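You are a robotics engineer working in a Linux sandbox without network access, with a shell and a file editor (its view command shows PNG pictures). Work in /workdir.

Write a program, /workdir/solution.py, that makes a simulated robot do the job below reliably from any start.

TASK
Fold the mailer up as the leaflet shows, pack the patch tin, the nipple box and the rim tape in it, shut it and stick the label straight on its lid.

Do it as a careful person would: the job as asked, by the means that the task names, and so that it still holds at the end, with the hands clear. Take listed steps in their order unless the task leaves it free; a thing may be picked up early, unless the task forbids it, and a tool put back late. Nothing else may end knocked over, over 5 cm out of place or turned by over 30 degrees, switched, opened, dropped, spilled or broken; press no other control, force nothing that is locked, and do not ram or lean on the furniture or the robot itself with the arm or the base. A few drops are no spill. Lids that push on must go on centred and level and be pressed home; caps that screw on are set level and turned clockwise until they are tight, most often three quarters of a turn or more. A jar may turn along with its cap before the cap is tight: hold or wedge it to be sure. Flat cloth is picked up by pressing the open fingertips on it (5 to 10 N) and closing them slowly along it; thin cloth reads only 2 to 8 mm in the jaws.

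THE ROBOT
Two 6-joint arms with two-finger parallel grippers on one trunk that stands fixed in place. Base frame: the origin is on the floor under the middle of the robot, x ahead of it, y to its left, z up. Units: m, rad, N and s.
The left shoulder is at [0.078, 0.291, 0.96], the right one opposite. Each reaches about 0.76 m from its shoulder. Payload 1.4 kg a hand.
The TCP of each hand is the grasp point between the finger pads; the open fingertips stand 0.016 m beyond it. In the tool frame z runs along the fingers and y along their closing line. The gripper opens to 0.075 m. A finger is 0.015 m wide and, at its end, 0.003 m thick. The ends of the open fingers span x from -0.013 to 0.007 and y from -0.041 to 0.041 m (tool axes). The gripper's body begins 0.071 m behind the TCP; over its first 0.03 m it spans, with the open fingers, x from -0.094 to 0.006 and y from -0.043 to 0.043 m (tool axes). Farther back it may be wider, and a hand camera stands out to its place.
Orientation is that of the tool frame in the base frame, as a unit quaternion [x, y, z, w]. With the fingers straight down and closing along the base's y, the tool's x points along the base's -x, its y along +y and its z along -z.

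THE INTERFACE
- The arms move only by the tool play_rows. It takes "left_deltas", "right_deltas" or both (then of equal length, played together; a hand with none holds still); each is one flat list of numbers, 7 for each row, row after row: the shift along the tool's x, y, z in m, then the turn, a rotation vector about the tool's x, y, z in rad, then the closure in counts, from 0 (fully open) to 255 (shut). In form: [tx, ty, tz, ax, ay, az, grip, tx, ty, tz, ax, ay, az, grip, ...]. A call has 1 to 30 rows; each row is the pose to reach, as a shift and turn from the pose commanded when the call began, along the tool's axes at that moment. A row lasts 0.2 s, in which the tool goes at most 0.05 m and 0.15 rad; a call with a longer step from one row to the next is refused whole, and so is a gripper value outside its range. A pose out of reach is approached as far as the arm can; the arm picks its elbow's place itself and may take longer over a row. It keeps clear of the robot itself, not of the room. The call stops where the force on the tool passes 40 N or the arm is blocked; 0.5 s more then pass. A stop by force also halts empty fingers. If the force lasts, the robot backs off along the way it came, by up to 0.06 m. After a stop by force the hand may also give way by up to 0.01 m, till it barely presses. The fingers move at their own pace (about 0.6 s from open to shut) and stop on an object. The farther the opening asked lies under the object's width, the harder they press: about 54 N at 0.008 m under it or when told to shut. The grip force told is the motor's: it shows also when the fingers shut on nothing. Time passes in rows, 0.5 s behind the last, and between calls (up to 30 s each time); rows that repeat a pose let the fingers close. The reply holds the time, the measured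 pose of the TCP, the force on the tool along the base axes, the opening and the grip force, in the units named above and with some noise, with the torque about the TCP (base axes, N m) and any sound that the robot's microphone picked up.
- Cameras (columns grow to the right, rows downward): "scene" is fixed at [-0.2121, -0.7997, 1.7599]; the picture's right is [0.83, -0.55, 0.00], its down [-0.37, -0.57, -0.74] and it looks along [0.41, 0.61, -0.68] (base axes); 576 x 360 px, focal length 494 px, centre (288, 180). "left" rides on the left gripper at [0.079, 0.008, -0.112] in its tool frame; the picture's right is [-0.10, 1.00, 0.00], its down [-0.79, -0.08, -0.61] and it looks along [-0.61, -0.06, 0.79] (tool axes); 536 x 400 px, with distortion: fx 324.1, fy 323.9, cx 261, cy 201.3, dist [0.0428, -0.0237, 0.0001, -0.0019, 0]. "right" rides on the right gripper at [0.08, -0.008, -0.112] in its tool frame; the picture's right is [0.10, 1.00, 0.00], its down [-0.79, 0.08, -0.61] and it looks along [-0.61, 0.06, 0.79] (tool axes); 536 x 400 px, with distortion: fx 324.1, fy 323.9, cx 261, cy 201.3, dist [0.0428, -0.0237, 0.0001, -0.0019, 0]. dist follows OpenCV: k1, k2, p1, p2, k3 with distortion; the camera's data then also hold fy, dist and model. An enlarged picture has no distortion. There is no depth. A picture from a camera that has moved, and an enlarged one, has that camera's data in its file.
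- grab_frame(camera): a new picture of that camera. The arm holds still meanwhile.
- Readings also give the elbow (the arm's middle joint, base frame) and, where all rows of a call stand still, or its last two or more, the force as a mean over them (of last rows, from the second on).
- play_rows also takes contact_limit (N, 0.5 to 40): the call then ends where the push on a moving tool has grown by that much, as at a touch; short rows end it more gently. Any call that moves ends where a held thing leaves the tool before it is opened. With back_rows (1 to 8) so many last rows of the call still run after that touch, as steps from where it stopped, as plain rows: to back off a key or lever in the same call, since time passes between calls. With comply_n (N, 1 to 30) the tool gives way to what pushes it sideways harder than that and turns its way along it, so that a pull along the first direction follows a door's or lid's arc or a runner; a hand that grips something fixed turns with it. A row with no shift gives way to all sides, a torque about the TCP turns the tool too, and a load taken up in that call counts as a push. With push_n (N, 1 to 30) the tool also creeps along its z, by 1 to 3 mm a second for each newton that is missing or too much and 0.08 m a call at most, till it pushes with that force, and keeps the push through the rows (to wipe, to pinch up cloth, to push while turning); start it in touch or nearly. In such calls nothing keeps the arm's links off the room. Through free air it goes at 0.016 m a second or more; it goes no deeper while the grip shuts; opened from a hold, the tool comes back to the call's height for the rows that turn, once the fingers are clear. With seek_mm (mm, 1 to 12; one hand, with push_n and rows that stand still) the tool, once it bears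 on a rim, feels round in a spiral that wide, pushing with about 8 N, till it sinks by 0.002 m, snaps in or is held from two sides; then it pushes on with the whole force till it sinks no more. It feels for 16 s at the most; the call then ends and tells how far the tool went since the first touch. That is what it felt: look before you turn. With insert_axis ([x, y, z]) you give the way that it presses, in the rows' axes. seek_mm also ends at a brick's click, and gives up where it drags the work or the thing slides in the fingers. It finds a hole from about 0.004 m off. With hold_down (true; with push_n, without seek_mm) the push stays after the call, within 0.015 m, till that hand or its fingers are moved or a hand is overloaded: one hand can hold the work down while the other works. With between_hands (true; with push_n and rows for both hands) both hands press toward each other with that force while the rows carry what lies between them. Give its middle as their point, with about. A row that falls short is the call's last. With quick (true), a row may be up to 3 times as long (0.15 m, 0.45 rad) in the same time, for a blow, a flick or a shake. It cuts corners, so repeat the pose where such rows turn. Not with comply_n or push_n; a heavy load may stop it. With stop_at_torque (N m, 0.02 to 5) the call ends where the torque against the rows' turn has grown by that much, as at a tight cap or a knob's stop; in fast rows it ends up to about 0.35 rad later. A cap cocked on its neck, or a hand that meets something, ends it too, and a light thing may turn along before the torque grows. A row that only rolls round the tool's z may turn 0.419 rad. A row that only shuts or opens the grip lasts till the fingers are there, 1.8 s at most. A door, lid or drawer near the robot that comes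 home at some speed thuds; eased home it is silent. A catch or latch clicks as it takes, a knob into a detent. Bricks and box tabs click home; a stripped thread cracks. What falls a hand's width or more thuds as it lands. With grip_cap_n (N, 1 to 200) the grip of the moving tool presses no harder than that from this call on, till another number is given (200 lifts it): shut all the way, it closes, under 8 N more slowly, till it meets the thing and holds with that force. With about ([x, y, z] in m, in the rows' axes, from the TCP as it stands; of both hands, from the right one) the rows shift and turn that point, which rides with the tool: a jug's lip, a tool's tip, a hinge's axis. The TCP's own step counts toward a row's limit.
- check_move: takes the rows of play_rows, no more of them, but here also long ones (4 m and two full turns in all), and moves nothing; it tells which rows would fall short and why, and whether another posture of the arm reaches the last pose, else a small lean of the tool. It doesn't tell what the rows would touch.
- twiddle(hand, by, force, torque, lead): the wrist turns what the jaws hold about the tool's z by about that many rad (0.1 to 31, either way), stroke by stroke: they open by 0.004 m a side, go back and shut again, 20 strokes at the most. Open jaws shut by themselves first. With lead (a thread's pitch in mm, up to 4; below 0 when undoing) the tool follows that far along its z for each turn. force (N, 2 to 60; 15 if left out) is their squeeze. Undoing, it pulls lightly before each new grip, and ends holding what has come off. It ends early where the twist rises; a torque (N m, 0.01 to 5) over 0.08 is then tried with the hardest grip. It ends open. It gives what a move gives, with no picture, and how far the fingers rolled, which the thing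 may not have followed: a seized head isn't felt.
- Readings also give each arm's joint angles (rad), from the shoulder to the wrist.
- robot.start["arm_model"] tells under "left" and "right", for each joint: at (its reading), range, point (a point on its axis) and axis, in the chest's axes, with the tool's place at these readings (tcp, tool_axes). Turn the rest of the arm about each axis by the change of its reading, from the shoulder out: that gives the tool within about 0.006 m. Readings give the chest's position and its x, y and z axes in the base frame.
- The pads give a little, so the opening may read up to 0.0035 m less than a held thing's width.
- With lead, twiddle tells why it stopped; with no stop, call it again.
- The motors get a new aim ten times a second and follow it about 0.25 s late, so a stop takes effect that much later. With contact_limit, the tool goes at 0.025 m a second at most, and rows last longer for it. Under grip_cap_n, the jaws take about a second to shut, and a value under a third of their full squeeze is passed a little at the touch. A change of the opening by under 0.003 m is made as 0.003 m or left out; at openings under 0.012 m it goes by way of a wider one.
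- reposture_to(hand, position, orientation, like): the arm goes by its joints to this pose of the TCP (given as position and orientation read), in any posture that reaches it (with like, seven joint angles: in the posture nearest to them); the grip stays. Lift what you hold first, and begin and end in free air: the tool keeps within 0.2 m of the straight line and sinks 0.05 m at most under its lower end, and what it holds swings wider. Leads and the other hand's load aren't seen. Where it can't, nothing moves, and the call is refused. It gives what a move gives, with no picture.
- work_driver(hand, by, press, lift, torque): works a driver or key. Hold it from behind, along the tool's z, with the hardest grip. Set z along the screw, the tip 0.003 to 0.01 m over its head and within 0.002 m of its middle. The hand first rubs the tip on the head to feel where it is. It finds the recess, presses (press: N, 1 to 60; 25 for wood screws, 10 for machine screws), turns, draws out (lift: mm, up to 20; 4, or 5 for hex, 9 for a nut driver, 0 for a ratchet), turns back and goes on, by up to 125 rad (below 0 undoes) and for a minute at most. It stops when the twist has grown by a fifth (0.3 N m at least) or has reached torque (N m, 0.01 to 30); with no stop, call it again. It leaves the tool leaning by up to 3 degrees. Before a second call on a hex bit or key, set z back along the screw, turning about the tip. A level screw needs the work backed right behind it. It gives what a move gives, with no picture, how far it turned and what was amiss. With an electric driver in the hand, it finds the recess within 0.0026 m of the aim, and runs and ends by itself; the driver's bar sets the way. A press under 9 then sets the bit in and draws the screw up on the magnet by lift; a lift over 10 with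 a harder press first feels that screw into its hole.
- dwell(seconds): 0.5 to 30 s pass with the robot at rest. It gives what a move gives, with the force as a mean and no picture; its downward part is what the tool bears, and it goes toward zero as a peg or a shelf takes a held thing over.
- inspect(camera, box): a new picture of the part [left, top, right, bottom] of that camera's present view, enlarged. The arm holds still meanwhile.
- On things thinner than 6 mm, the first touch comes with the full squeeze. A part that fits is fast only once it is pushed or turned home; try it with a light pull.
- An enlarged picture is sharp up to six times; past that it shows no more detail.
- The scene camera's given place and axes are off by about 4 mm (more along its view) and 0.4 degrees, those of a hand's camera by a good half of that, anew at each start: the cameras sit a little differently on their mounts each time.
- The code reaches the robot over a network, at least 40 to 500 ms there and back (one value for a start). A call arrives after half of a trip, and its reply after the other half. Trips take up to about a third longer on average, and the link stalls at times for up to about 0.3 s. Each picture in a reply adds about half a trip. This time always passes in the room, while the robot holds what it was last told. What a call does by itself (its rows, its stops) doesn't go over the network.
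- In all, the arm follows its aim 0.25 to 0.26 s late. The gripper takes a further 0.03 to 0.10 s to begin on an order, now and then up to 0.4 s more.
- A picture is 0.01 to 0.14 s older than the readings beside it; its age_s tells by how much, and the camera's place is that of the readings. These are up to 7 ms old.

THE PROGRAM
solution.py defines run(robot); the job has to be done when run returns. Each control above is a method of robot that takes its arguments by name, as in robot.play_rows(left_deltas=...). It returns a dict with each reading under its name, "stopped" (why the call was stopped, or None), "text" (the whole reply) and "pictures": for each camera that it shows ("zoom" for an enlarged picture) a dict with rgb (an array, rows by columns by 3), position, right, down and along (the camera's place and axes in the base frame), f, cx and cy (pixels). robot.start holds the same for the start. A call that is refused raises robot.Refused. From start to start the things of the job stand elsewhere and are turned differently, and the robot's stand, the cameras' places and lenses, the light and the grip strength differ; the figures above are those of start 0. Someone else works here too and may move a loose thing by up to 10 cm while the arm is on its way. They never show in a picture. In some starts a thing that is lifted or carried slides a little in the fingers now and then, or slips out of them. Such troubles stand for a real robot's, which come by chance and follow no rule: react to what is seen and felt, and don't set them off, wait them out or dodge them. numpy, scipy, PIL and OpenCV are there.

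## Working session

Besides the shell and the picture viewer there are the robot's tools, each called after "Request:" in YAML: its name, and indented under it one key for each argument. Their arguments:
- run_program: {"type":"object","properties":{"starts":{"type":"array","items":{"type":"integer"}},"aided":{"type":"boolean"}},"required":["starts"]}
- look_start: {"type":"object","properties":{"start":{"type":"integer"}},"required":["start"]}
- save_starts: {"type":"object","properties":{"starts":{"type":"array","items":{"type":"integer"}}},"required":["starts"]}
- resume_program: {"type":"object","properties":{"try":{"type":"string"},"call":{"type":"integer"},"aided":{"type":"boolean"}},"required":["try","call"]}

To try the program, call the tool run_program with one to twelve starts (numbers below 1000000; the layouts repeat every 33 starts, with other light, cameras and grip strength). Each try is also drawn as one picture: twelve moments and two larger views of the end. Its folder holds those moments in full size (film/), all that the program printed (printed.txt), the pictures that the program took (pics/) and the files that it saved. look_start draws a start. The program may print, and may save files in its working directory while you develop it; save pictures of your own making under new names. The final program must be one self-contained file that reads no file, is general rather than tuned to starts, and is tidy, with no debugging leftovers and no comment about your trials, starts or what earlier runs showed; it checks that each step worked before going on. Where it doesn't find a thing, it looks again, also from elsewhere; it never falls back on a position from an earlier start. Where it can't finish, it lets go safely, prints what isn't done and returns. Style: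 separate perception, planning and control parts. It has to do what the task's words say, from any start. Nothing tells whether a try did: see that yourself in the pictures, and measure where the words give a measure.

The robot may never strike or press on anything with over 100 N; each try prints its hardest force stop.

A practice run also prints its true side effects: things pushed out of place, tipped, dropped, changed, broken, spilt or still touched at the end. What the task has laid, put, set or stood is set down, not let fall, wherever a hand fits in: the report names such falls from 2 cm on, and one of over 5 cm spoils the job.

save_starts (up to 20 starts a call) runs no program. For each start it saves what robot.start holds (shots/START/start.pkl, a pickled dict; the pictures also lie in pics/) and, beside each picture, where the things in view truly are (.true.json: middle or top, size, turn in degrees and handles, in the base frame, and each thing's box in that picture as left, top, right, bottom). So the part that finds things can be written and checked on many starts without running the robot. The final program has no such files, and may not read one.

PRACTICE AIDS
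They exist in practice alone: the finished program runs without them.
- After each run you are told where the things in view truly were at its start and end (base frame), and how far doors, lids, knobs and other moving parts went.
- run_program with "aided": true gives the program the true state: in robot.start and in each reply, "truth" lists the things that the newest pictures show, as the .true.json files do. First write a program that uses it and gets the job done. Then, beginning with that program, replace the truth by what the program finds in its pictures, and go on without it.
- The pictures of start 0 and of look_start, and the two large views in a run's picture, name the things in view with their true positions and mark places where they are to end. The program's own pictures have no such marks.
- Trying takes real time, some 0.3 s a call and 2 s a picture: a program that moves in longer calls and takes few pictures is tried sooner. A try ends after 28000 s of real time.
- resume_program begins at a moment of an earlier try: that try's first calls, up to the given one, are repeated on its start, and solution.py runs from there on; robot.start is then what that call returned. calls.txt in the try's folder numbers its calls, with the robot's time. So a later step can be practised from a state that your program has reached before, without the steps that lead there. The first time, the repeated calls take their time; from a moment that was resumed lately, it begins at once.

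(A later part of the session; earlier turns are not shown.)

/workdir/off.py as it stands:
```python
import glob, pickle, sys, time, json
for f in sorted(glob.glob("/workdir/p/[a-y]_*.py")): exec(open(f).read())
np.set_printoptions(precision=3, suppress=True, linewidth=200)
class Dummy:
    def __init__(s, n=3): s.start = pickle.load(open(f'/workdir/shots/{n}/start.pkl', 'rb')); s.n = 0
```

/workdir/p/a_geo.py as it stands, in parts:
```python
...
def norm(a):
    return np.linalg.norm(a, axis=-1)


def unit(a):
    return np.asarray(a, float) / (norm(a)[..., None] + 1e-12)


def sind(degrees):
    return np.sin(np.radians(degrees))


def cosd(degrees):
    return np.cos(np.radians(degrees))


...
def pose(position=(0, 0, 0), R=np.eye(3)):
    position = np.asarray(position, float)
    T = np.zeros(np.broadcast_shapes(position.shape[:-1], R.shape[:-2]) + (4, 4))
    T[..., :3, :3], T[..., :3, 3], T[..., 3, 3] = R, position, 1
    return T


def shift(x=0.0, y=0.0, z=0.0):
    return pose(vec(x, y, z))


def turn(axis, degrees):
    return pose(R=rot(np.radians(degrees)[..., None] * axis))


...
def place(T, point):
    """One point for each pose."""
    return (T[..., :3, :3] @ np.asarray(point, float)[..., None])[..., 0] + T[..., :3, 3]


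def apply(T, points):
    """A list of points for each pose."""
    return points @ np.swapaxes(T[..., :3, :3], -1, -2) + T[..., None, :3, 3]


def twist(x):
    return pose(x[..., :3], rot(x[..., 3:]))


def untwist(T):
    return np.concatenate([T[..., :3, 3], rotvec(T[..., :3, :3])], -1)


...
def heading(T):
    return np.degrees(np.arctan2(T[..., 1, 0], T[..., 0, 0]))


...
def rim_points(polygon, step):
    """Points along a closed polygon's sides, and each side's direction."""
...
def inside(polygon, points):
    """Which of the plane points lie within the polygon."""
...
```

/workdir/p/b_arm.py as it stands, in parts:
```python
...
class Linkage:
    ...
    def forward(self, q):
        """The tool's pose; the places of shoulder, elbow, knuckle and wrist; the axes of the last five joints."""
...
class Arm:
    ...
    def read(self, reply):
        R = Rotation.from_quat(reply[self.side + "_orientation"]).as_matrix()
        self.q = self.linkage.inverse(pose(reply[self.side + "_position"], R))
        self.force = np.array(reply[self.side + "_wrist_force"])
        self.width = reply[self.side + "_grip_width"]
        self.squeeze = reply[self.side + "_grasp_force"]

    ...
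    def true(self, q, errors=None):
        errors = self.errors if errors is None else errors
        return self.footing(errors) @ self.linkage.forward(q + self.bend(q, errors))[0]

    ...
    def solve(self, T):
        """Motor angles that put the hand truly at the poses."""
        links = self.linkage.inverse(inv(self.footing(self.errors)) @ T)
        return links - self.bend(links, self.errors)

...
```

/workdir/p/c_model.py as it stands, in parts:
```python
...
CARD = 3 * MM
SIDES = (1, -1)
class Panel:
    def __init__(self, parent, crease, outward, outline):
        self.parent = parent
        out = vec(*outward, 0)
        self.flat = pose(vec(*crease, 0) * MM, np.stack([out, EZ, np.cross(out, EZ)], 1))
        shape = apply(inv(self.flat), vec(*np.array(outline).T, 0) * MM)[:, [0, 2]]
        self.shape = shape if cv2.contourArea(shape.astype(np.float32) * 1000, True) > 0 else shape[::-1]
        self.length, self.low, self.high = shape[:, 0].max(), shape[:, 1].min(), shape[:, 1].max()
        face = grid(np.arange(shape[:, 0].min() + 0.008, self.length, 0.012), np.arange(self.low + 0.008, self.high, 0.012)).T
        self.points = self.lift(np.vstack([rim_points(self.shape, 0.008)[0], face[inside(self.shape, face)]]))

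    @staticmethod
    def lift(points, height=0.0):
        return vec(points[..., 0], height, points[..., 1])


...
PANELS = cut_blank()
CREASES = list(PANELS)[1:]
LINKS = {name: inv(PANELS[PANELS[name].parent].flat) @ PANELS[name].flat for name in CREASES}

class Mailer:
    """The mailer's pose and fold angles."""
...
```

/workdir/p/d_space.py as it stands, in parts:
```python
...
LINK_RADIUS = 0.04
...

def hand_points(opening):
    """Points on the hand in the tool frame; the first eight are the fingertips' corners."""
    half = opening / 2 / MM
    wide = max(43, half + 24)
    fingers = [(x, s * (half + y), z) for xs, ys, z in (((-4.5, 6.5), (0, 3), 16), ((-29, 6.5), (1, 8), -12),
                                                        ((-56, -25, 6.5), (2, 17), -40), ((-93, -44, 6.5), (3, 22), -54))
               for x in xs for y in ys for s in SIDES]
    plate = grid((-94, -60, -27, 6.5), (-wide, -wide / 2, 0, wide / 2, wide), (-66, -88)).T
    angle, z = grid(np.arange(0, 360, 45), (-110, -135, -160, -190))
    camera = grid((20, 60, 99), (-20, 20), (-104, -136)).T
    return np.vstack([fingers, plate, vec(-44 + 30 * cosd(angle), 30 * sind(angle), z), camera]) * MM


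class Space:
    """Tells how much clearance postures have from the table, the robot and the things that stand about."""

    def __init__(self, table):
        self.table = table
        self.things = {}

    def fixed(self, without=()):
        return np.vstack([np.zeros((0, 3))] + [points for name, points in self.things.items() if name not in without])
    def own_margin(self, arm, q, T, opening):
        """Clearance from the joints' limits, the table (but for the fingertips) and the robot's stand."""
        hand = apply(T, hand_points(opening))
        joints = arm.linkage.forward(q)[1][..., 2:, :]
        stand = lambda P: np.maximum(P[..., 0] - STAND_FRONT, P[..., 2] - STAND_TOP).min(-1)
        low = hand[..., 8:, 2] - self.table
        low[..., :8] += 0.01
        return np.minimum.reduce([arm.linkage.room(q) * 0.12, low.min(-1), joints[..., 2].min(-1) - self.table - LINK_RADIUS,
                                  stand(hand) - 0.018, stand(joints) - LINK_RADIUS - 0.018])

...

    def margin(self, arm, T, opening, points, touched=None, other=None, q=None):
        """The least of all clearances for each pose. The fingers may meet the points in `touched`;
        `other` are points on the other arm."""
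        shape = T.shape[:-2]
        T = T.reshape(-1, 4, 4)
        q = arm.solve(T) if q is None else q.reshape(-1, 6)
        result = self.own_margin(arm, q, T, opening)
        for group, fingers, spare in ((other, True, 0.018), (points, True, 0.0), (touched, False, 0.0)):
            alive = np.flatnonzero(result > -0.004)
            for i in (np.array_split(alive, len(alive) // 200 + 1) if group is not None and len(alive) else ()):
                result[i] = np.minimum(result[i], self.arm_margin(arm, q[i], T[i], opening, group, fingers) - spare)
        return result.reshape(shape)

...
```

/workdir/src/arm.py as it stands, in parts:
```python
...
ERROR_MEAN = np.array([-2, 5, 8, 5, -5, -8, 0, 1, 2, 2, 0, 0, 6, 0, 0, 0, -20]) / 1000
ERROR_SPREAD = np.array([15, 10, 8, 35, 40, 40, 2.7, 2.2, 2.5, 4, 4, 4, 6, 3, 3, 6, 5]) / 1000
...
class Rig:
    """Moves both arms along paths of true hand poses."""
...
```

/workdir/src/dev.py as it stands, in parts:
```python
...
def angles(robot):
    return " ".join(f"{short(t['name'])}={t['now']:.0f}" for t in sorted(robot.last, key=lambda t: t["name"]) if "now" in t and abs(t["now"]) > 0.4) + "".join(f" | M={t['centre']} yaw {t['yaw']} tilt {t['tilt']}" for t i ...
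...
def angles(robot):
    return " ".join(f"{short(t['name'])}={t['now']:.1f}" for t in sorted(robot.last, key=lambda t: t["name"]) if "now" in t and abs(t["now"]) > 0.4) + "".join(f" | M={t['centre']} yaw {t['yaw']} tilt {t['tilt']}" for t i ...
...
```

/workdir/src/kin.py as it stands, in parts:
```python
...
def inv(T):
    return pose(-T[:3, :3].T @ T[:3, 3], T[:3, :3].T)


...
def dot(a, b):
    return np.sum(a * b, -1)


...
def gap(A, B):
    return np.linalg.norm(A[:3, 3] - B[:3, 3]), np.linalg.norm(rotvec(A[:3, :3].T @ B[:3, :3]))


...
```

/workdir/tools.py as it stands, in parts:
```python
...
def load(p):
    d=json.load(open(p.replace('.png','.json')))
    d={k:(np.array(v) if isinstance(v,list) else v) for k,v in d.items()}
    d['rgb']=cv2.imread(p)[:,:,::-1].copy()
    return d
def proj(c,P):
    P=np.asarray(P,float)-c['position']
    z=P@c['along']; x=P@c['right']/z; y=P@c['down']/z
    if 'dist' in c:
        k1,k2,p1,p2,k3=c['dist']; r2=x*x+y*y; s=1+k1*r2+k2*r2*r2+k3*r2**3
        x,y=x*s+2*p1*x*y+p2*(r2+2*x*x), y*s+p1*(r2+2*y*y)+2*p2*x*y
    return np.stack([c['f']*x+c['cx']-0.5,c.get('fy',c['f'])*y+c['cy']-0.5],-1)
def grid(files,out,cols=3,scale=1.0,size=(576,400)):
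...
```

View /workdir/v/a.png

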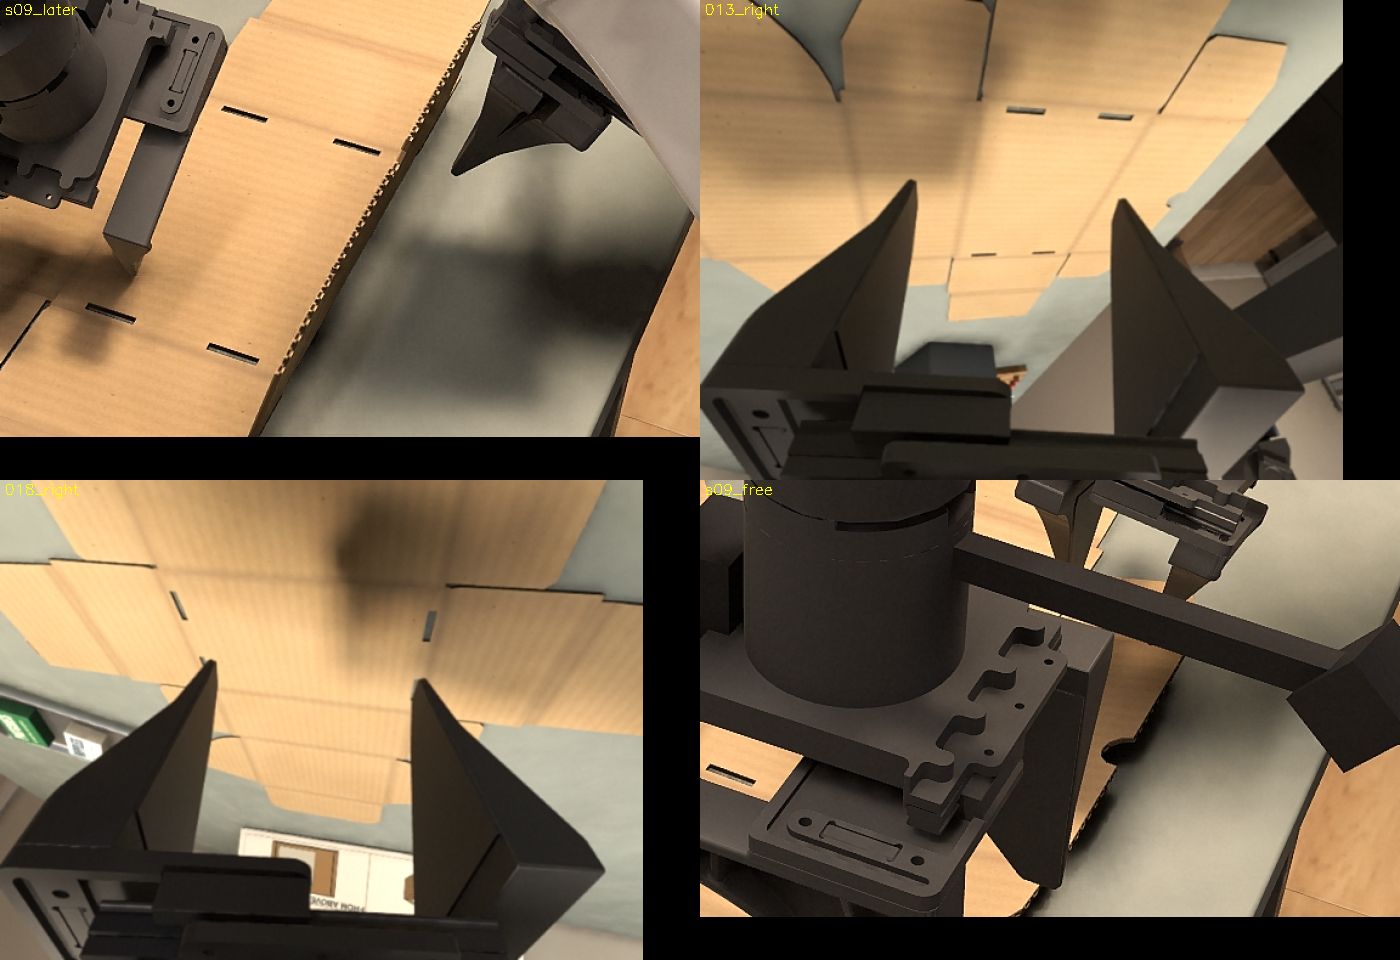

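```bash
cd /workdir && python3 - <<'E'
s=open('p/d_space.py').read()
a=s.index('def hand_points'); b=s.index('class Space')
s=s[:a]+'''def hand_parts(opening):
    """Points on the hand's convex parts, in the tool frame: lower and upper fingers, plate, motor, camera."""
    half = opening / 2 / MM
    wide = max(43, half + 24)
    levels = [grid(xs, np.add(ys, half), [z]).T for xs, ys, z in (((-4.5, 6.5), (0, 3), 16), ((-29, 6.5), (1, 8), -12),
                                                                 ((-56, -25, 6.5), (2, 17), -40), ((-93, -44, 6.5), (3, 22), -54))]
    fingers = [np.vstack(part) * [1, side, 1] for part in (levels[:3], levels[2:]) for side in SIDES]
    plate = grid((-94, -60, -27, 6.5), (-wide, -wide / 2, 0, wide / 2, wide), (-62, -88)).T
    angle, z = grid(np.arange(0, 360, 45), (-110, -135, -160, -190))
    camera = grid((-15, 25, 65, 99), (-20, 20), (-104, -136)).T
    return [part * MM for part in (*fingers, plate, vec(-44 + 30 * cosd(angle), 30 * sind(angle), z), camera)]


def arm_parts(arm, q, opening):
    """Points on the convex parts of a hand and its arm."""
    joints, T = arm.linkage.forward(q)[1], arm.true(q)
    spine = np.vstack([np.linspace(joints[i], joints[i + 1], count) for i, count in enumerate((6, 7, 3))])
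    ball = unit(np.vstack([np.eye(3), -np.eye(3), grid(SIDES, SIDES, SIDES).T])) * LINK_RADIUS
    return [apply(T, part) for part in hand_parts(opening)] + [np.vstack([a + ball, b + ball]) for a, b in zip(spine, spine[1:])]


def arm_points(arm, q, opening):
    return np.unique(np.vstack(arm_parts(arm, q, opening)), axis=0)


'''+s[b:]
s=s.replace('''        hand = apply(T, hand_points(opening))
''','''        local = np.vstack(hand_parts(opening))
        hand = apply(T, local)
''').replace('''        low = hand[..., 8:, 2] - self.table
        low[..., :8] += 0.01
''','''        low = hand[..., 2] - self.table + np.interp(local[:, 2], [-0.04, -0.012, 0.016], [0, 0.01, 1])
''')
a=s.index('    @staticmethod\n    def body_points'); b=s.index('    def margin(self')
s=s[:a]+s[b:]
open('p/d_space.py','w').write(s)
s=open('p/c_model.py').read()
s=s.replace('''LINKS = {''','''SLOT = np.array([(78.6, 18.5), (78.6, 41), (83.4, 41), (83.4, 18.5)]) * MM
LINKS = {''')
open('p/c_model.py','w').write(s)
E
cat > p/f_see.py <<'E'

# ---------------------------------------------------------------- perception: pictures and the mailer's edges

class View:
    """A picture and its camera."""

    def __init__(self, picture):
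        self.rgb = np.asarray(picture["rgb"])
        u, _, vt = np.linalg.svd(np.stack([picture["right"], picture["down"], picture["along"]], 1))
        self.T = pose(picture["position"], u @ vt)
        self.f = np.array([picture["f"], picture.get("fy", picture["f"])])
        self.centre = np.array([picture["cx"], picture["cy"]]) - 0.5
        self.dist = np.array(picture.get("dist", np.zeros(5)), float)
        self.size = np.array(self.rgb.shape[1::-1])
        self.tan = cv2.GaussianBlur(self.rgb[..., 0].astype(np.float32) - self.rgb[..., 2], (0, 0), 0.7)
        self.hidden = np.zeros(self.rgb.shape[:2], np.uint8)
        self.doubt = np.r_[[0.001] * 3, [0.003] * 3]

    def project(self, P, T=None):
        T = self.T if T is None else T
        Q = (P - T[:3, 3]) @ T[:3, :3]
        x, y = np.moveaxis(Q[..., :2] / np.maximum(Q[..., 2:], 1e-3), -1, 0)
        k1, k2, p1, p2, k3 = self.dist
        r2 = np.minimum(x * x + y * y, 1.6)
        grow = 1 + r2 * (k1 + r2 * (k2 + r2 * k3))
        return vec(x * grow + 2 * p1 * x * y + p2 * (r2 + 2 * x * x), y * grow + p1 * (r2 + 2 * y * y) + 2 * p2 * x * y) * self.f + self.centre

    def rays(self, pixels):
        K = np.array([[self.f[0], 0, self.centre[0]], [0, self.f[1], self.centre[1]], [0, 0, 1]])
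        flat = cv2.undistortPoints(np.reshape(pixels, (-1, 1, 2)).astype(float), K, self.dist)[:, 0]
        return (vec(*flat.T, 1) @ self.T[:3, :3].T).reshape(np.shape(pixels)[:-1] + (3,))

    def at_height(self, pixels, z):
        rays = self.rays(pixels)
        return self.T[:3, 3] + rays * (z - self.T[2, 3]) / rays[..., 2:]

    def hide(self, parts, spare=0.004):
        """Marks where convex things stand in the way."""
        for part in parts:
            depth = (part - self.T[:3, 3]) @ self.T[:3, 2]
            if (depth > 0.02).sum() > 2:
                hull = cv2.convexHull(np.clip(self.project(part[depth > 0.02]), -4000, 4000).astype(np.int32))
                cv2.fillConvexPoly(self.hidden, hull, 1)
                cv2.polylines(self.hidden, [hull], True, 1, int(np.clip(2 * spare * self.f[0] / depth.max(), 1, 60)))

    def shows(self, pixels):
        return ((pixels > 2) & (pixels < self.size - 3)).all(-1) & (sample(self.hidden, pixels, cv2.INTER_NEAREST) == 0)


def sample(image, pixels, how=cv2.INTER_LINEAR):
    count = int(np.prod(pixels.shape[:-1]))
    rows = np.zeros((count // 1024 + 1, 1024, 2), np.float32)
    rows.reshape(-1, 2)[:count] = np.clip(pixels.reshape(-1, 2), -1e4, 1e4)
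    values = cv2.remap(image, rows, None, how, borderMode=cv2.BORDER_REPLICATE)
    return values.reshape((-1,) + image.shape[2:])[:count].reshape(pixels.shape[:-1] + image.shape[2:])


def trace_rims():
    """Samples of all panels' rims: panel, point and outward way in its frame, and the crease there (-1: a cut)."""
    names, rims = list(PANELS), []
    for index, (name, panel) in enumerate(PANELS.items()):
        points, ways = rim_points(panel.shape, 0.005)
        outward = ways[:, ::-1] * [1, -1]
        if name == "base":
            for flip in grid(SIDES, SIDES).T:
                slot = rim_points(SLOT * flip, 0.005)
                points, outward = np.vstack([points, slot[0]]), np.vstack([outward, slot[1][:, ::-1] * [1, -1] * flip.prod()])
        points, outward, crease = panel.lift(points), panel.lift(outward), np.full(len(points), -1)
        for other, neighbour in PANELS.items():
            if other == panel.parent or neighbour.parent == name:
                beyond = apply(inv(neighbour.flat) @ panel.flat, points + 0.5 * MM * outward)[:, [0, 2]]
                crease[inside(neighbour.shape, beyond)] = CREASES.index(name if other == panel.parent else other)
        rims.append((np.full(len(points), names.index(name)), points, outward, crease))
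    return [np.concatenate(column) for column in zip(*rims)]


def lineage(name):
    return [name] + lineage(PANELS[name].parent) if name != "base" else []


RIM_PANEL, RIM_POINT, RIM_OUTWARD, RIM_CREASE = trace_rims()
TURNS_WITH = np.array([[crease in lineage(name) for crease in CREASES] for name in PANELS])


class Edges:
    """The mailer's edges as a camera at T should see them."""

    def __init__(self, mailer, view, T, panels=None):
        frames = np.array(list(mailer.frames().values()))
        eye = place(inv(frames), T[:3, 3])
        folded = np.r_[[abs(mailer[name]) > 25 for name in CREASES], True]
        keep = folded[RIM_CREASE]
        if panels is not None:
            keep &= np.isin(RIM_PANEL, panels)
        index = np.flatnonzero(keep)
        panel = RIM_PANEL[index]
        local = RIM_POINT[index] + EY * np.sign(eye[panel, 1:2]) * CARD / 2
        P, outward = place(frames[panel], local), place(frames[panel], local + MM * RIM_OUTWARD[index])
        along = place(frames[panel], local + MM * np.cross(EY, RIM_OUTWARD[index]))
        pixels = view.project(P, T)
        way = unit(view.project(along, T) - pixels)
        normal = way[:, ::-1] * [1, -1]
        spread = dot(normal, view.project(outward, T) - pixels)
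        scale = view.f[0] * MM / norm(P - T[:3, 3])
        seen = view.shows(pixels) & ((P - T[:3, 3]) @ T[:3, 2] > 0.03) & (np.abs(spread) > 0.06 * scale)
        for i, other in enumerate(PANELS.values()):
            rel = apply(inv(frames[i]), outward)
            ray = unit(eye[i] - rel)
            for face in SIDES:
                reach = (face * CARD / 2 - rel[:, 1]) / np.where(np.abs(ray[:, 1]) < 1e-6, 1e-6, ray[:, 1])
                test = np.flatnonzero(seen & (panel != i) & (reach > 0.3 * MM) & (reach < norm(eye[i] - rel)))
                seen[test] = ~inside(other.shape, (rel + reach[:, None] * ray)[test][:, [0, 2]])
        self.frames, self.panel, self.cut = frames, panel[seen], RIM_CREASE[index][seen] < 0
        self.P, self.pixels, self.normal, self.scale = P[seen], pixels[seen], (normal * np.sign(spread)[:, None])[seen], scale[seen]

    def strengths(self, view, offsets):
        """How much the picture looks like the card's end at these pixel offsets across each edge."""
        def tan(step):
            return sample(view.tan, self.pixels[:, None] + (offsets + step)[..., None] * self.normal[:, None])

        within, beyond = tan(-1.0), tan(1.0)
        drop = (within - beyond) / (np.maximum(np.maximum(within, beyond), 0) + 25)
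        strength = np.maximum(drop, -drop * np.where(self.cut, 0.3, 0.8)[:, None]) * np.clip((within - 8) / 12, 0, 1)
        return strength * view.shows(self.pixels[:, None] + offsets[..., None] * self.normal[:, None])

    def match(self, view, reach):
        """The likeliest true place of each edge within reach (px), and a weight for it."""
        offsets = np.linspace(-1, 1, 2 * int(np.clip(2 * reach.max(initial=1), 6, 40)) + 1) * (reach[:, None] + 1)
        strength = self.strengths(view, offsets)
        best = np.clip(np.argmax(strength * np.exp(-0.4 * (offsets / reach[:, None]) ** 2), 1), 1, offsets.shape[1] - 2)
        row = np.arange(len(best))
        a, b, c = (strength[row, best + k] for k in (-1, 0, 1))
        fine = np.clip(0.5 * (a - c) / (a - 2 * b + c - 1e-6), -1, 1) * (offsets[:, 1] - offsets[:, 0])
        return offsets[row, best] + fine, np.clip((b - 0.05) / 0.15, 0, 1) * np.where(self.cut, 1, 0.3)

    def score(self, view, slack):
        """How well the picture bears these edges out; each that is missing counts against them."""
        offsets = np.linspace(-1, 1, 7) * np.maximum(1, slack / MM * self.scale)[:, None]
        strength = self.strengths(view, offsets) * (1 - 0.3 * np.linspace(-1, 1, 7) ** 2)
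        return float(((np.minimum(strength.max(1, initial=0), 0.3) - 0.08) * np.where(self.cut, 1, 0.5)).sum())


def moved(mailer, x):
    """The mailer shifted by x[:2], turned by x[2] and folded further by the rest (all angles in rad)."""
    T = shift(*x[:2]) @ mailer.T @ turn(EZ, np.degrees(x[2]))
    return Mailer(T, {name: mailer[name] + np.degrees(change) for name, change in zip(CREASES, x[3:])})


class Fit:
    """Fits the mailer's pose and angles, and small errors of the cameras, to the edges in the views."""

    def __init__(self, guess, views, doubt, reaches=(6, 4, 3, 2, 1.5, 1.2, 1.2), cameras=None):
        count = 3 + len(CREASES)
        prior = 1 / np.concatenate([doubt] + [view.doubt for view in views]) ** 2
        x = np.zeros(len(prior))
        if cameras is not None:
            x[count:] = cameras
        for reach in reaches:
            mailer = moved(guess, x[:count])
            J, miss, weight, soft, panel = (np.concatenate(part) for part in zip(*[
                self.rows(mailer, view, x, count + 6 * i, reach) for i, view in enumerate(views)]))
            step = np.zeros(len(x))
            for _ in range(3):
                trust = weight / (1 + ((miss - J @ step) / soft) ** 2) ** 2
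                self.information = (J.T * trust) @ J
                step = np.linalg.solve(self.information + np.diag(prior), J.T @ (trust * miss) - prior * x)
            x += step
        self.mailer, self.cameras = moved(guess, x[:count]), x[count:].reshape(-1, 6)
        self.doubt = np.sqrt(np.diag(np.linalg.inv(self.information + np.diag(prior))))[:count]
        good = (weight > 0) & (np.abs(miss - J @ step) < 1.5 * soft)
        self.expected, self.found = (np.bincount(panel[which], minlength=len(PANELS)) for which in (slice(None), good))

    @staticmethod
    def rows(mailer, view, x, column, reach):
        T = view.T @ twist(x[column:column + 6])
        edges = Edges(mailer, view, T)
        P = edges.P
        miss, weight = edges.match(view, np.maximum(reach * edges.scale, 1.5))
        pull = np.stack([dot(view.project(P + 1e-5 * way, T) - edges.pixels, edges.normal) for way in np.eye(3)], 1) / 1e-5
        J = np.zeros((len(P), len(x)))
        J[:, :2], J[:, 2] = pull[:, :2], np.cross(P - mailer.T[:3, 3], pull)[:, 2]
        levers = np.cross(edges.frames[1:, :3, 2], P[:, None] - edges.frames[1:, :3, 3])
        J[:, 3:3 + len(CREASES)] = dot(levers, pull[:, None]) * TURNS_WITH[edges.panel]
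        J[:, column:column + 6] = -np.c_[pull @ T[:3, :3], np.cross(P - T[:3, 3], pull) @ T[:3, :3]]
        noise = np.hypot(0.5, 0.6 * edges.scale)
        return J, miss, weight / noise ** 2, np.maximum(0.6, 0.55 * reach * edges.scale), edges.panel


def doubts(shift_by=1e-6, turn_by=1e-4, fold_by=1e-4, folds=None):
    """Standard doubt of the mailer's place (m), heading and angles (degrees), in the order that Fit takes."""
    return np.r_[shift_by, shift_by, np.radians([turn_by] + [(folds or {}).get(name, fold_by) for name in CREASES])]


def sight_blank(view, blank, rough):
    """A camera's pose in the flat blank's frame and the root of that measurement's weight, or None."""
    view.doubt = np.r_[[0.02] * 3, [0.06] * 3]
    leads = grid((-0.05, 0, 0.05), (-0.05, 0, 0.05)).T if rough else [(0, 0)]
    fits = [Fit(blank, [view], doubts(), (20, 14, 9, 6, 4, 2.5, 1.5, 1.2), np.r_[0, 0, 0, lead, 0]) for lead in leads]
    fit = max(fits, key=lambda fit: fit.found.sum())
    if fit.found.sum() < max(60, 0.5 * fit.expected.sum()):
        return None
    spread = 2 * np.linalg.inv(fit.information[-6:, -6:] + np.eye(6)) + np.diag([0.0003 ** 2] * 3 + [0.0012 ** 2] * 3)
    return inv(blank.T) @ view.T @ twist(fit.cameras[0]), np.linalg.cholesky(np.linalg.inv(spread)).T

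E
cat > truth.py <<'E'
FLAT={'mailer':{'centre':(0,0)},'front wall':{'centre':(0,-92.9),'pivot':(0,-56.5)},'back wall':{'centre':(0,92.9),'pivot':(0,56.5)},'lid':{'centre':(0,183.8),'pivot':(0,129.2)}}
for sd_,sg in (('left',-1),('right',1)):
    for n_,d_ in {'front ear':{'centre':(110.1,-91.7),'pivot':(84.8,-93.8)},'back ear':{'centre':(110.1,91.7),'pivot':(84.8,93.8)},'outer wall':{'centre':(125.05,0),'pivot':(88.3,0)},'wall top':{'centre':(164.7,0),'pivot':(161.3,0)},'inner wall':{'centre':(204.15,0),'pivot':(168,0)}}.items():
        FLAT[sd_+' '+n_]={k:(sg*v[0],v[1]) for k,v in d_.items()}
def crease_of(name):
    n=name.replace('mailer ',''); side={'left':-1,'right':1}.get(n.split()[0])
    if side: n=n.split(' ',1)[1]
    n={'front wall':'front','back wall':'back','outer wall':'outer','wall top':'top','inner wall':'inner','lid wing':'wing','tuck flap':'flap','lid flap':'flap'}.get(n,n)
    return (n,side) if side else n
def true_mailer(truth, last=None):
    """Mailer from a truth list (angles not listed are kept from `last`)."""
    ang=dict(last.angles) if last else dict.fromkeys(CREASES,0.0)
    for t in truth:
        if 'now' in t and t['name'].startswith('mailer'): ang[crease_of(t['name'])]=t['now']
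    fr=Mailer(np.eye(4),ang).frames(); A,B=[],[]
    for t in truth:
        n=t['name'].replace('mailer ','')
        for k,v in FLAT.get(n,{}).items():
            c='base' if n=='mailer' else crease_of(t['name'])
            if k in t and (k=='pivot' or all(abs(ang[x])<3 for x in lineage(c))):
                A.append(place(fr[c]@inv(PANELS[c].flat),vec(*v,0)*MM)[:2]); B.append(t[k][:2])
    if len(A)<3: return Mailer(last.T,ang)
    A,B=np.array(A),np.array(B); a,b=A-A.mean(0),B-B.mean(0)
    th=np.degrees(np.arctan2((a[:,0]*b[:,1]-a[:,1]*b[:,0]).sum(),(a*b).sum())); R=turn(EZ,th)
    return Mailer(shift(*(B.mean(0)-R[:2,:2]@A.mean(0)),0.7315)@R,ang)
def tag(name): return name if isinstance(name,str) else ''.join(w[0] for w in name[0].split())+'_LR'[(name[1]>0)+1]
def show(m, least=0.6):
    return f"at {m.T[0,3]*1e3:.1f},{m.T[1,3]*1e3:.1f},{heading(m.T)+90:.1f} "+" ".join(f"{tag(k)}={v:.0f}" for k,v in m.angles.items() if abs(v)>least)
def draw(view, m, T=None, scale=1):
    im=cv2.resize(view.rgb[:,:,::-1],None,fx=scale,fy=scale,interpolation=cv2.INTER_CUBIC); e=Edges(m,view,view.T if T is None else T)
    h=cv2.resize(view.hidden,None,fx=scale,fy=scale,interpolation=cv2.INTER_NEAREST)>0; im[h]=(im[h]*0.7+[70,0,0]).astype(np.uint8)
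    miss,w=e.match(view,np.maximum(1.5*e.scale,1.5))
    for p,ww,c in zip(e.pixels,w,e.cut): cv2.circle(im,tuple(((p+.5)*scale*4-2).astype(int)),4,(0,0,255) if ww==0 else (0,255,0) if c else (255,255,0),-1,cv2.LINE_AA,2)
    return im
E
cat >> off.py <<'E'
exec(open('/workdir/truth.py').read())
import tools
def pic(p): return View(tools.load(p))
def truth_of(n):
    out={}
    for c in ('scene','left','right'):
        d=json.load(open(f'/workdir/shots/{n}/pics/000_{c}.true.json'))
        for t in (d if isinstance(d,list) else d['things']): out[t['name']]=t
    return list(out.values())
E
python3 - <<'E'
exec(open('/workdir/off.py').read())
print(sorted({t['name'] for n in range(5) for t in truth_of(n)}))
m=true_mailer(truth_of(3)); print(show(m))
ims=[]
for f in sorted(glob.glob('runs/007_start3/pics/0[01][1-9]_[lr]*.png')):
    v=pic(f); rig=Rig(Dummy(3)); 
    mount=inv(rig.right.linkage.forward(rig.right.q)[0])@View(rig.robot.start['pictures']['right']).T if 'right' in f else inv(rig.left.linkage.forward(rig.left.q)[0])@View(rig.robot.start['pictures']['left']).T
    v.hide([apply(v.T@inv(mount),p) for p in hand_parts(OPEN)[:5]])
    t=time.time(); s=sight_blank(v,m,True); print(f,time.time()-t, None if s is None else (untwist(inv(v.T)@m.T@s[0])*1e3, np.sqrt(np.diag(np.linalg.inv(s[1].T@s[1])))*1e3))
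    if s: ims.append(draw(v,m,m.T@s[0]))
tools.grid(ims,'v/a.png',size=(536,400))
E
```

```text
['blue nipple driver', 'label', 'mailer', 'mailer back wall', 'mailer front wall', 'mailer inside', 'mailer left back ear', 'mailer left front ear', 'mailer left inner wall', 'mailer left lid wing', 'mailer left outer wall', 'mailer left wall top', 'mailer lid', 'mailer right back ear', 'mailer right front ear', 'mailer right inner wall', 'mailer right lid wing', 'mailer right outer wall', 'mailer right wall top', 'nipple box', 'patch tin', 'plug rack', 'rim plug', 'rim tape', 'spares tray']
at 407.9,12.0,-0.7 
runs/007_start3/pics/004_left.png 0.3896298408508301 (array([  6.599,  -6.787,   8.05 , -55.423,  -1.331,  77.206]), array([0.639, 0.432, 0.446, 1.497, 1.913, 1.391]))
runs/007_start3/pics/006_left.png 0.3904283046722412 (array([ 4.429,  2.477,  4.201, 29.368, 18.897, 87.741]), array([0.593, 0.628, 0.364, 2.167, 1.874, 1.425]))
runs/007_start3/pics/009_left.png 0.39646005630493164 (array([ 10.733,   9.406,   6.827,  77.071, -34.751,  33.015]), array([0.483, 0.432, 0.377, 1.548, 1.617, 1.517]))
runs/007_start3/pics/013_right.png 0.39397740364074707 (array([-9.835, -0.439,  2.534, 10.2  , 47.646,  7.744]), array([0.483, 0.487, 0.393, 1.661, 1.605, 1.599]))
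runs/007_start3/pics/015_right.png 0.38207149505615234 (array([-13.078,   0.699,   2.944,  53.861,  24.542, -28.31 ]), array([0.574, 0.667, 0.369, 2.217, 1.871, 1.489]))
runs/007_start3/pics/018_right.png 0.3824892044067383 (array([-13.2  ,   0.836,  13.83 ,  25.307,  -1.74 , -72.613]), array([0.633, 0.42 , 0.447, 1.484, 1.953, 1.412]))
```

View /workdir/v/a.png

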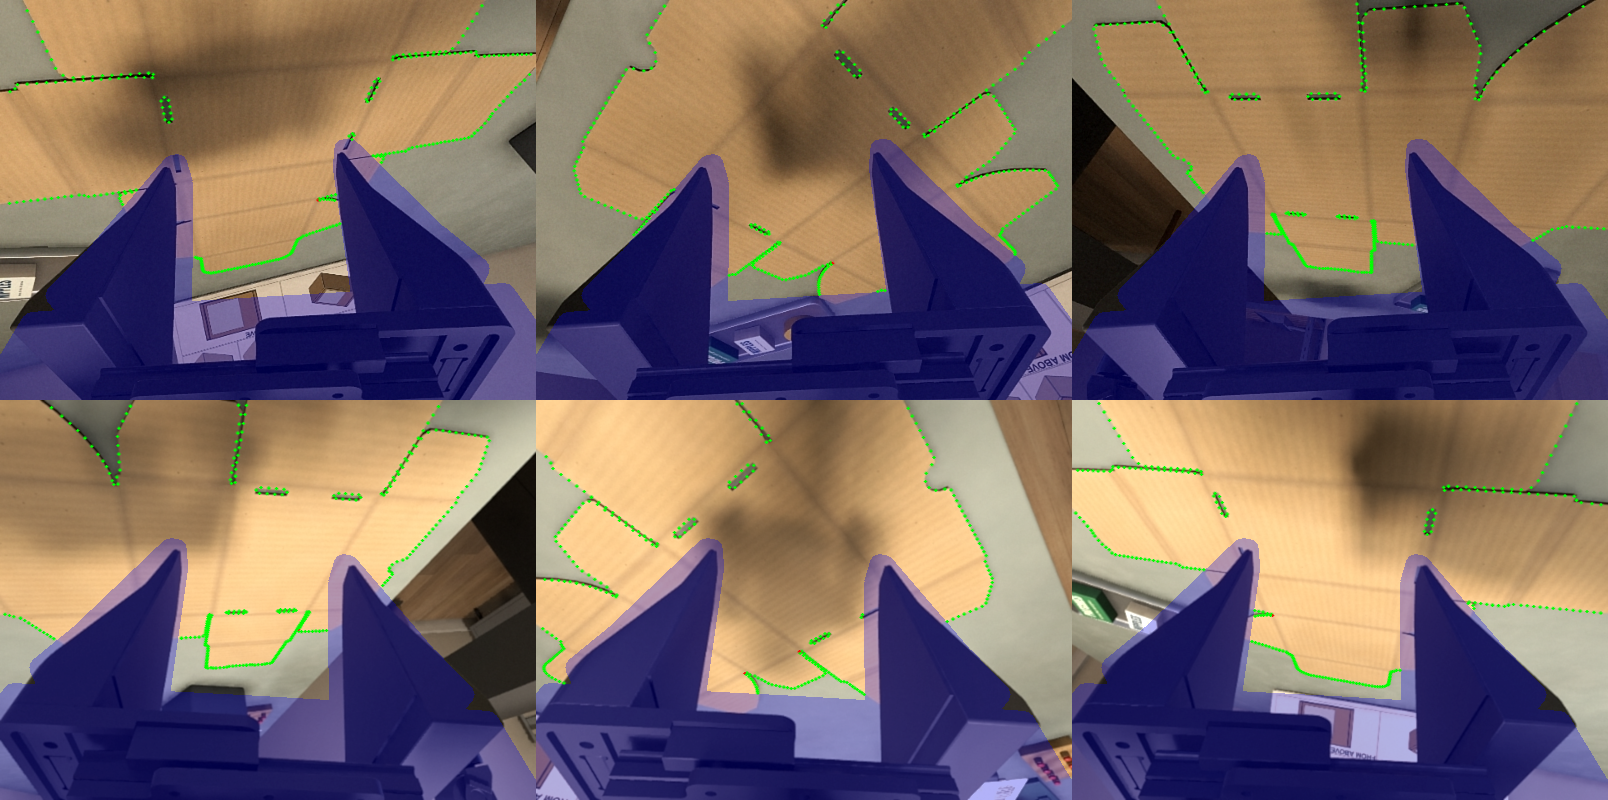

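```bash
cd /workdir && cat >> p/f_see.py <<'E'

# The corners of the open fingers that stand out most in a hand's own picture (tool frame).
TIP_CORNERS = np.array([[5.6, 38.6, 15.3], [5.6, -38.6, 15.3]]) * MM


def sight_fingertips(view, mount):
    """Pixels of the open fingertips; nan where one does not stand out from its background."""
    tips = []
    for guess in view.project(TIP_CORNERS, mount):
        pixels = guess + np.stack(np.meshgrid(np.arange(-22, 22, 0.25), np.arange(-22, 30, 0.25)), -1)
        light = cv2.GaussianBlur(sample(view.rgb.max(2).astype(np.float32), pixels), (0, 0), 2)
        dark, bright = np.percentile(light[-20:], 10), np.percentile(light[:100], 30)
        _, labels = cv2.connectedComponents((light < (dark + bright) / 2).astype(np.uint8))
        finger = pixels[labels == np.bincount(labels[-1], labels[-1] > 0).argmax()]
        top = finger[finger[:, 1] < finger[:, 1].min() + 3]
        sharp = bright > 2 * dark + 15 and np.ptp(top[:, 0]) < 9 and top[:, 1].min() > guess[1] - 20
        tips.append([top[:, 0].mean(), top[:, 1].min()] if sharp else [np.nan, np.nan])
    return np.array(tips)


def find_blank(view, table):
    """Rough poses of the flat blank in a wide view, the likeliest first, each with its score."""
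    cell, low = 0.006, np.array([-0.15, -0.75])
    points = vec(*np.meshgrid(low[0] + cell * np.arange(220), low[1] + cell * np.arange(250), indexing="ij"), table + CARD)
    pixels = view.project(points)
    r, g, b = np.moveaxis(sample(view.rgb, pixels).astype(np.float32) + 8, -1, 0)
    known = view.shows(pixels) & (np.maximum(r, g) > 70)
    warmth = (r - b) / r
    split = np.mean(np.percentile(warmth[known], (30, 93)))
    card = (np.clip((warmth - split) / 0.06, -1, 1) * known).astype(np.float32)
    cells = vec(*np.meshgrid(*[cell * np.arange(-57, 58)] * 2, indexing="ij"), 0)
    blank = np.any([inside(panel.shape, apply(inv(panel.flat), cells)[..., [0, 2]]) for panel in PANELS.values()], 0).astype(np.uint8)
    ring = cv2.dilate(blank, np.ones((7, 7))) - blank
    pattern = (blank / blank.sum() - ring / ring.sum()).astype(np.float32)
    found = []
    for angle in np.arange(0, 360, 3.0):
        fit = cv2.matchTemplate(card, cv2.warpAffine(pattern, cv2.getRotationMatrix2D((57, 57), angle, 1), (115, 115)), cv2.TM_CCORR)
        _, score, _, (j, i) = cv2.minMaxLoc(fit)
        found.append((score, shift(*(low + cell * np.array([i + 57, j + 57])), table + CARD / 2) @ turn(EZ, angle)))
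    return sorted(found, key=lambda pair: -pair[0])


def adjust(arms, sightings, fingertips, blank):
    """Fits the arms' errors and the blank's place to the sightings of the blank and of the fingertips."""
    n = len(ERROR_MEAN)

    def placed(x):
        return shift(*x[:2]) @ blank @ turn(EZ, np.degrees(x[2]))

    def misses(x):
        out = [x[-3:] / 0.05]
        for i, arm in enumerate(arms):
            errors = x[i * n:(i + 1) * n]
            out.append((errors - ERROR_MEAN) / ERROR_SPREAD)
            if sightings[arm]:
                views, seen, weights = zip(*sightings[arm])
                cameras = arm.camera(np.array([view.q for view in views]), errors)
                out.append((np.array(weights) @ untwist(inv(placed(x[-3:]) @ np.array(seen)) @ cameras)[..., None]).ravel())
                tips = views[0].project(TIP_CORNERS, arm.mount @ twist(errors[6:12]))
                out.append(np.nan_to_num(tips - fingertips[arm]).ravel() / 0.6)
        return np.concatenate(out)

    fit = least_squares(misses, np.r_[arms[0].errors, arms[1].errors, 0, 0, 0], x_scale=0.01, loss="soft_l1", f_scale=2.5, max_nfev=15)
    for i, arm in enumerate(arms):
        arm.errors = fit.x[i * n:(i + 1) * n]
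    return placed(fit.x[-3:]), np.sqrt(np.mean(fit.fun ** 2))

E
python3 - <<'E'
exec(open('/workdir/off.py').read())
res={'left':[],'right':[]}
for n in range(33):
    rig=Rig(Dummy(n)); v=View(rig.robot.start['pictures']['scene'])
    for a in rig.arms:
        v.hide(arm_parts(a,a.q,OPEN),0.008)
        h=View(rig.robot.start['pictures'][a.side]); mount=inv(a.linkage.forward(a.q)[0])@h.T
        tips=sight_fingertips(h,mount); res[a.side].append((tips-h.project(TIP_CORNERS,mount)).ravel())
    m=true_mailer(truth_of(n)); t=time.time(); f=find_blank(v,0.73); e=untwist(inv(m.T)@f[0][1])
    second=next(s for s,T in f if gap(T,f[0][1])[1]>0.3)
    print(n,'%.2f %.2f'%(f[0][0],second),np.round(e[:2]*1e3),round(np.degrees(e[5])),end=' | ')
print(time.time()-t)
for k,r in res.items(): r=np.array(r); print(k,np.nanmean(r,0),np.nanstd(r,0),np.isnan(r).sum(0), np.nanstd(r[:,0]-r[:,2]),np.nanstd(r[:,1]-r[:,3]))
E
```

```text
0 1.43 0.91 [ -6. -19.] 0 | 1 1.60 0.93 [-8.  2.] 1 | Traceback (most recent call last):
  File "<stdin>", line 9, in <module>
  File "<string>", line 22, in true_mailer
AttributeError: 'NoneType' object has no attribute 'T'
```

```bash
cd /workdir && python3 - <<'E'
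s=open('truth.py').read()
s=s.replace("    if len(A)<3: return Mailer(last.T,ang)\n","""    if len(A)<3:
        t=[t for t in truth if t['name']=='mailer']
        return Mailer(shift(*t[0]['centre'][:2],0.7315)@turn(EZ,t[0]['yaw']) if t else last.T,ang)
""")
open('truth.py','w').write(s)
E
cat > t_find.py <<'E'
exec(open('/workdir/off.py').read())
res={'left':[],'right':[]}
for n in range(33):
    rig=Rig(Dummy(n)); v=View(rig.robot.start['pictures']['scene'])
    for a in rig.arms:
        v.hide(arm_parts(a,a.q,OPEN),0.008)
        h=View(rig.robot.start['pictures'][a.side]); mount=inv(a.linkage.forward(a.q)[0])@h.T
        tips=sight_fingertips(h,mount); res[a.side].append((tips-h.project(TIP_CORNERS,mount)).ravel())
    try: m=true_mailer(truth_of(n))
    except AttributeError: print(n,[t['name'] for t in truth_of(n)]); continue
    t=time.time(); f=find_blank(v,0.73); e=untwist(inv(m.T)@f[0][1])
    second=next(s for s,T in f if gap(T,f[0][1])[1]>0.3)
    print(n,'%.2f %.2f'%(f[0][0],second),np.round(e[:2]*1e3),round(np.degrees(e[5])),end=' | ')
print(time.time()-t)
for k,r in res.items(): r=np.array(r); print(k,np.nanmean(r,0),np.nanstd(r,0),np.isnan(r).sum(0), np.nanstd(r[:,0]-r[:,2]),np.nanstd(r[:,1]-r[:,3]))
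E
python3 t_find.py
```

```text
0 1.43 0.91 [ -6. -19.] 0 | 1 1.60 0.93 [-8.  2.] 1 | 2 1.17 0.95 [-1.  4.] -1 | 3 1.52 0.95 [-0.  0.] 1 | 4 1.64 0.99 [-7. -2.] -1 | 5 0.79 0.64 [ -3. -10.] -2 | 6 1.59 0.95 [ 6. -9.] 0 | 7 1.45 0.97 [-9. -0.] -1 | 8 1.32 0.84 [-5. -0.] -1 | 9 1.61 1.02 [-11.   4.] -1 | 10 0.64 0.60 [-26. -18.] 0 | 11 1.32 0.86 [-18.   2.] -1 | 12 1.37 0.96 [ 7. 11.] 0 | 13 1.42 0.95 [ 3. -2.] -1 | 14 1.35 0.85 [ 2. -4.] -1 | 15 0.53 0.51 [-135.  115.] -50 | 16 1.37 0.92 [ 7. 10.] 1 | 17 0.74 0.73 [10.  5.] -2 | 18 1.31 0.95 [1. 6.] 0 | 19 1.17 0.89 [-6.  0.] 0 | 20 1.23 0.85 [-2.  8.] -2 | 21 1.61 1.01 [ 3. -0.] 1 | 22 1.51 0.96 [ 4. -1.] 1 | 23 1.65 0.93 [12.  8.] 1 | 24 1.18 0.94 [-3. -7.] 0 | 25 1.09 0.84 [-14.   4.] -1 | 26 1.60 0.99 [8. 2.] 1 | 27 1.03 0.91 [1. 5.] 1 | 28 1.48 0.97 [18. -3.] 1 | 29 1.60 0.98 [-14.  14.] -1 | 30 1.41 0.87 [ 3. -0.] 0 | 31 1.57 1.01 [ 3. -5.] 0 | 32 1.55 0.93 [-2. -2.] 1 | 0.053353309631347656
left [ 0.232 -1.5   -1.95  -1.716] [3.386 3.57  7.252 4.234] [9 9 4 4] 6.031975722583375 1.2998109503371083
right [ 2.289 -0.976 -2.146 -2.219] [4.051 3.138 5.887 5.188] [ 2  2 17 17] 5.593361984345333 3.936792264437296
```

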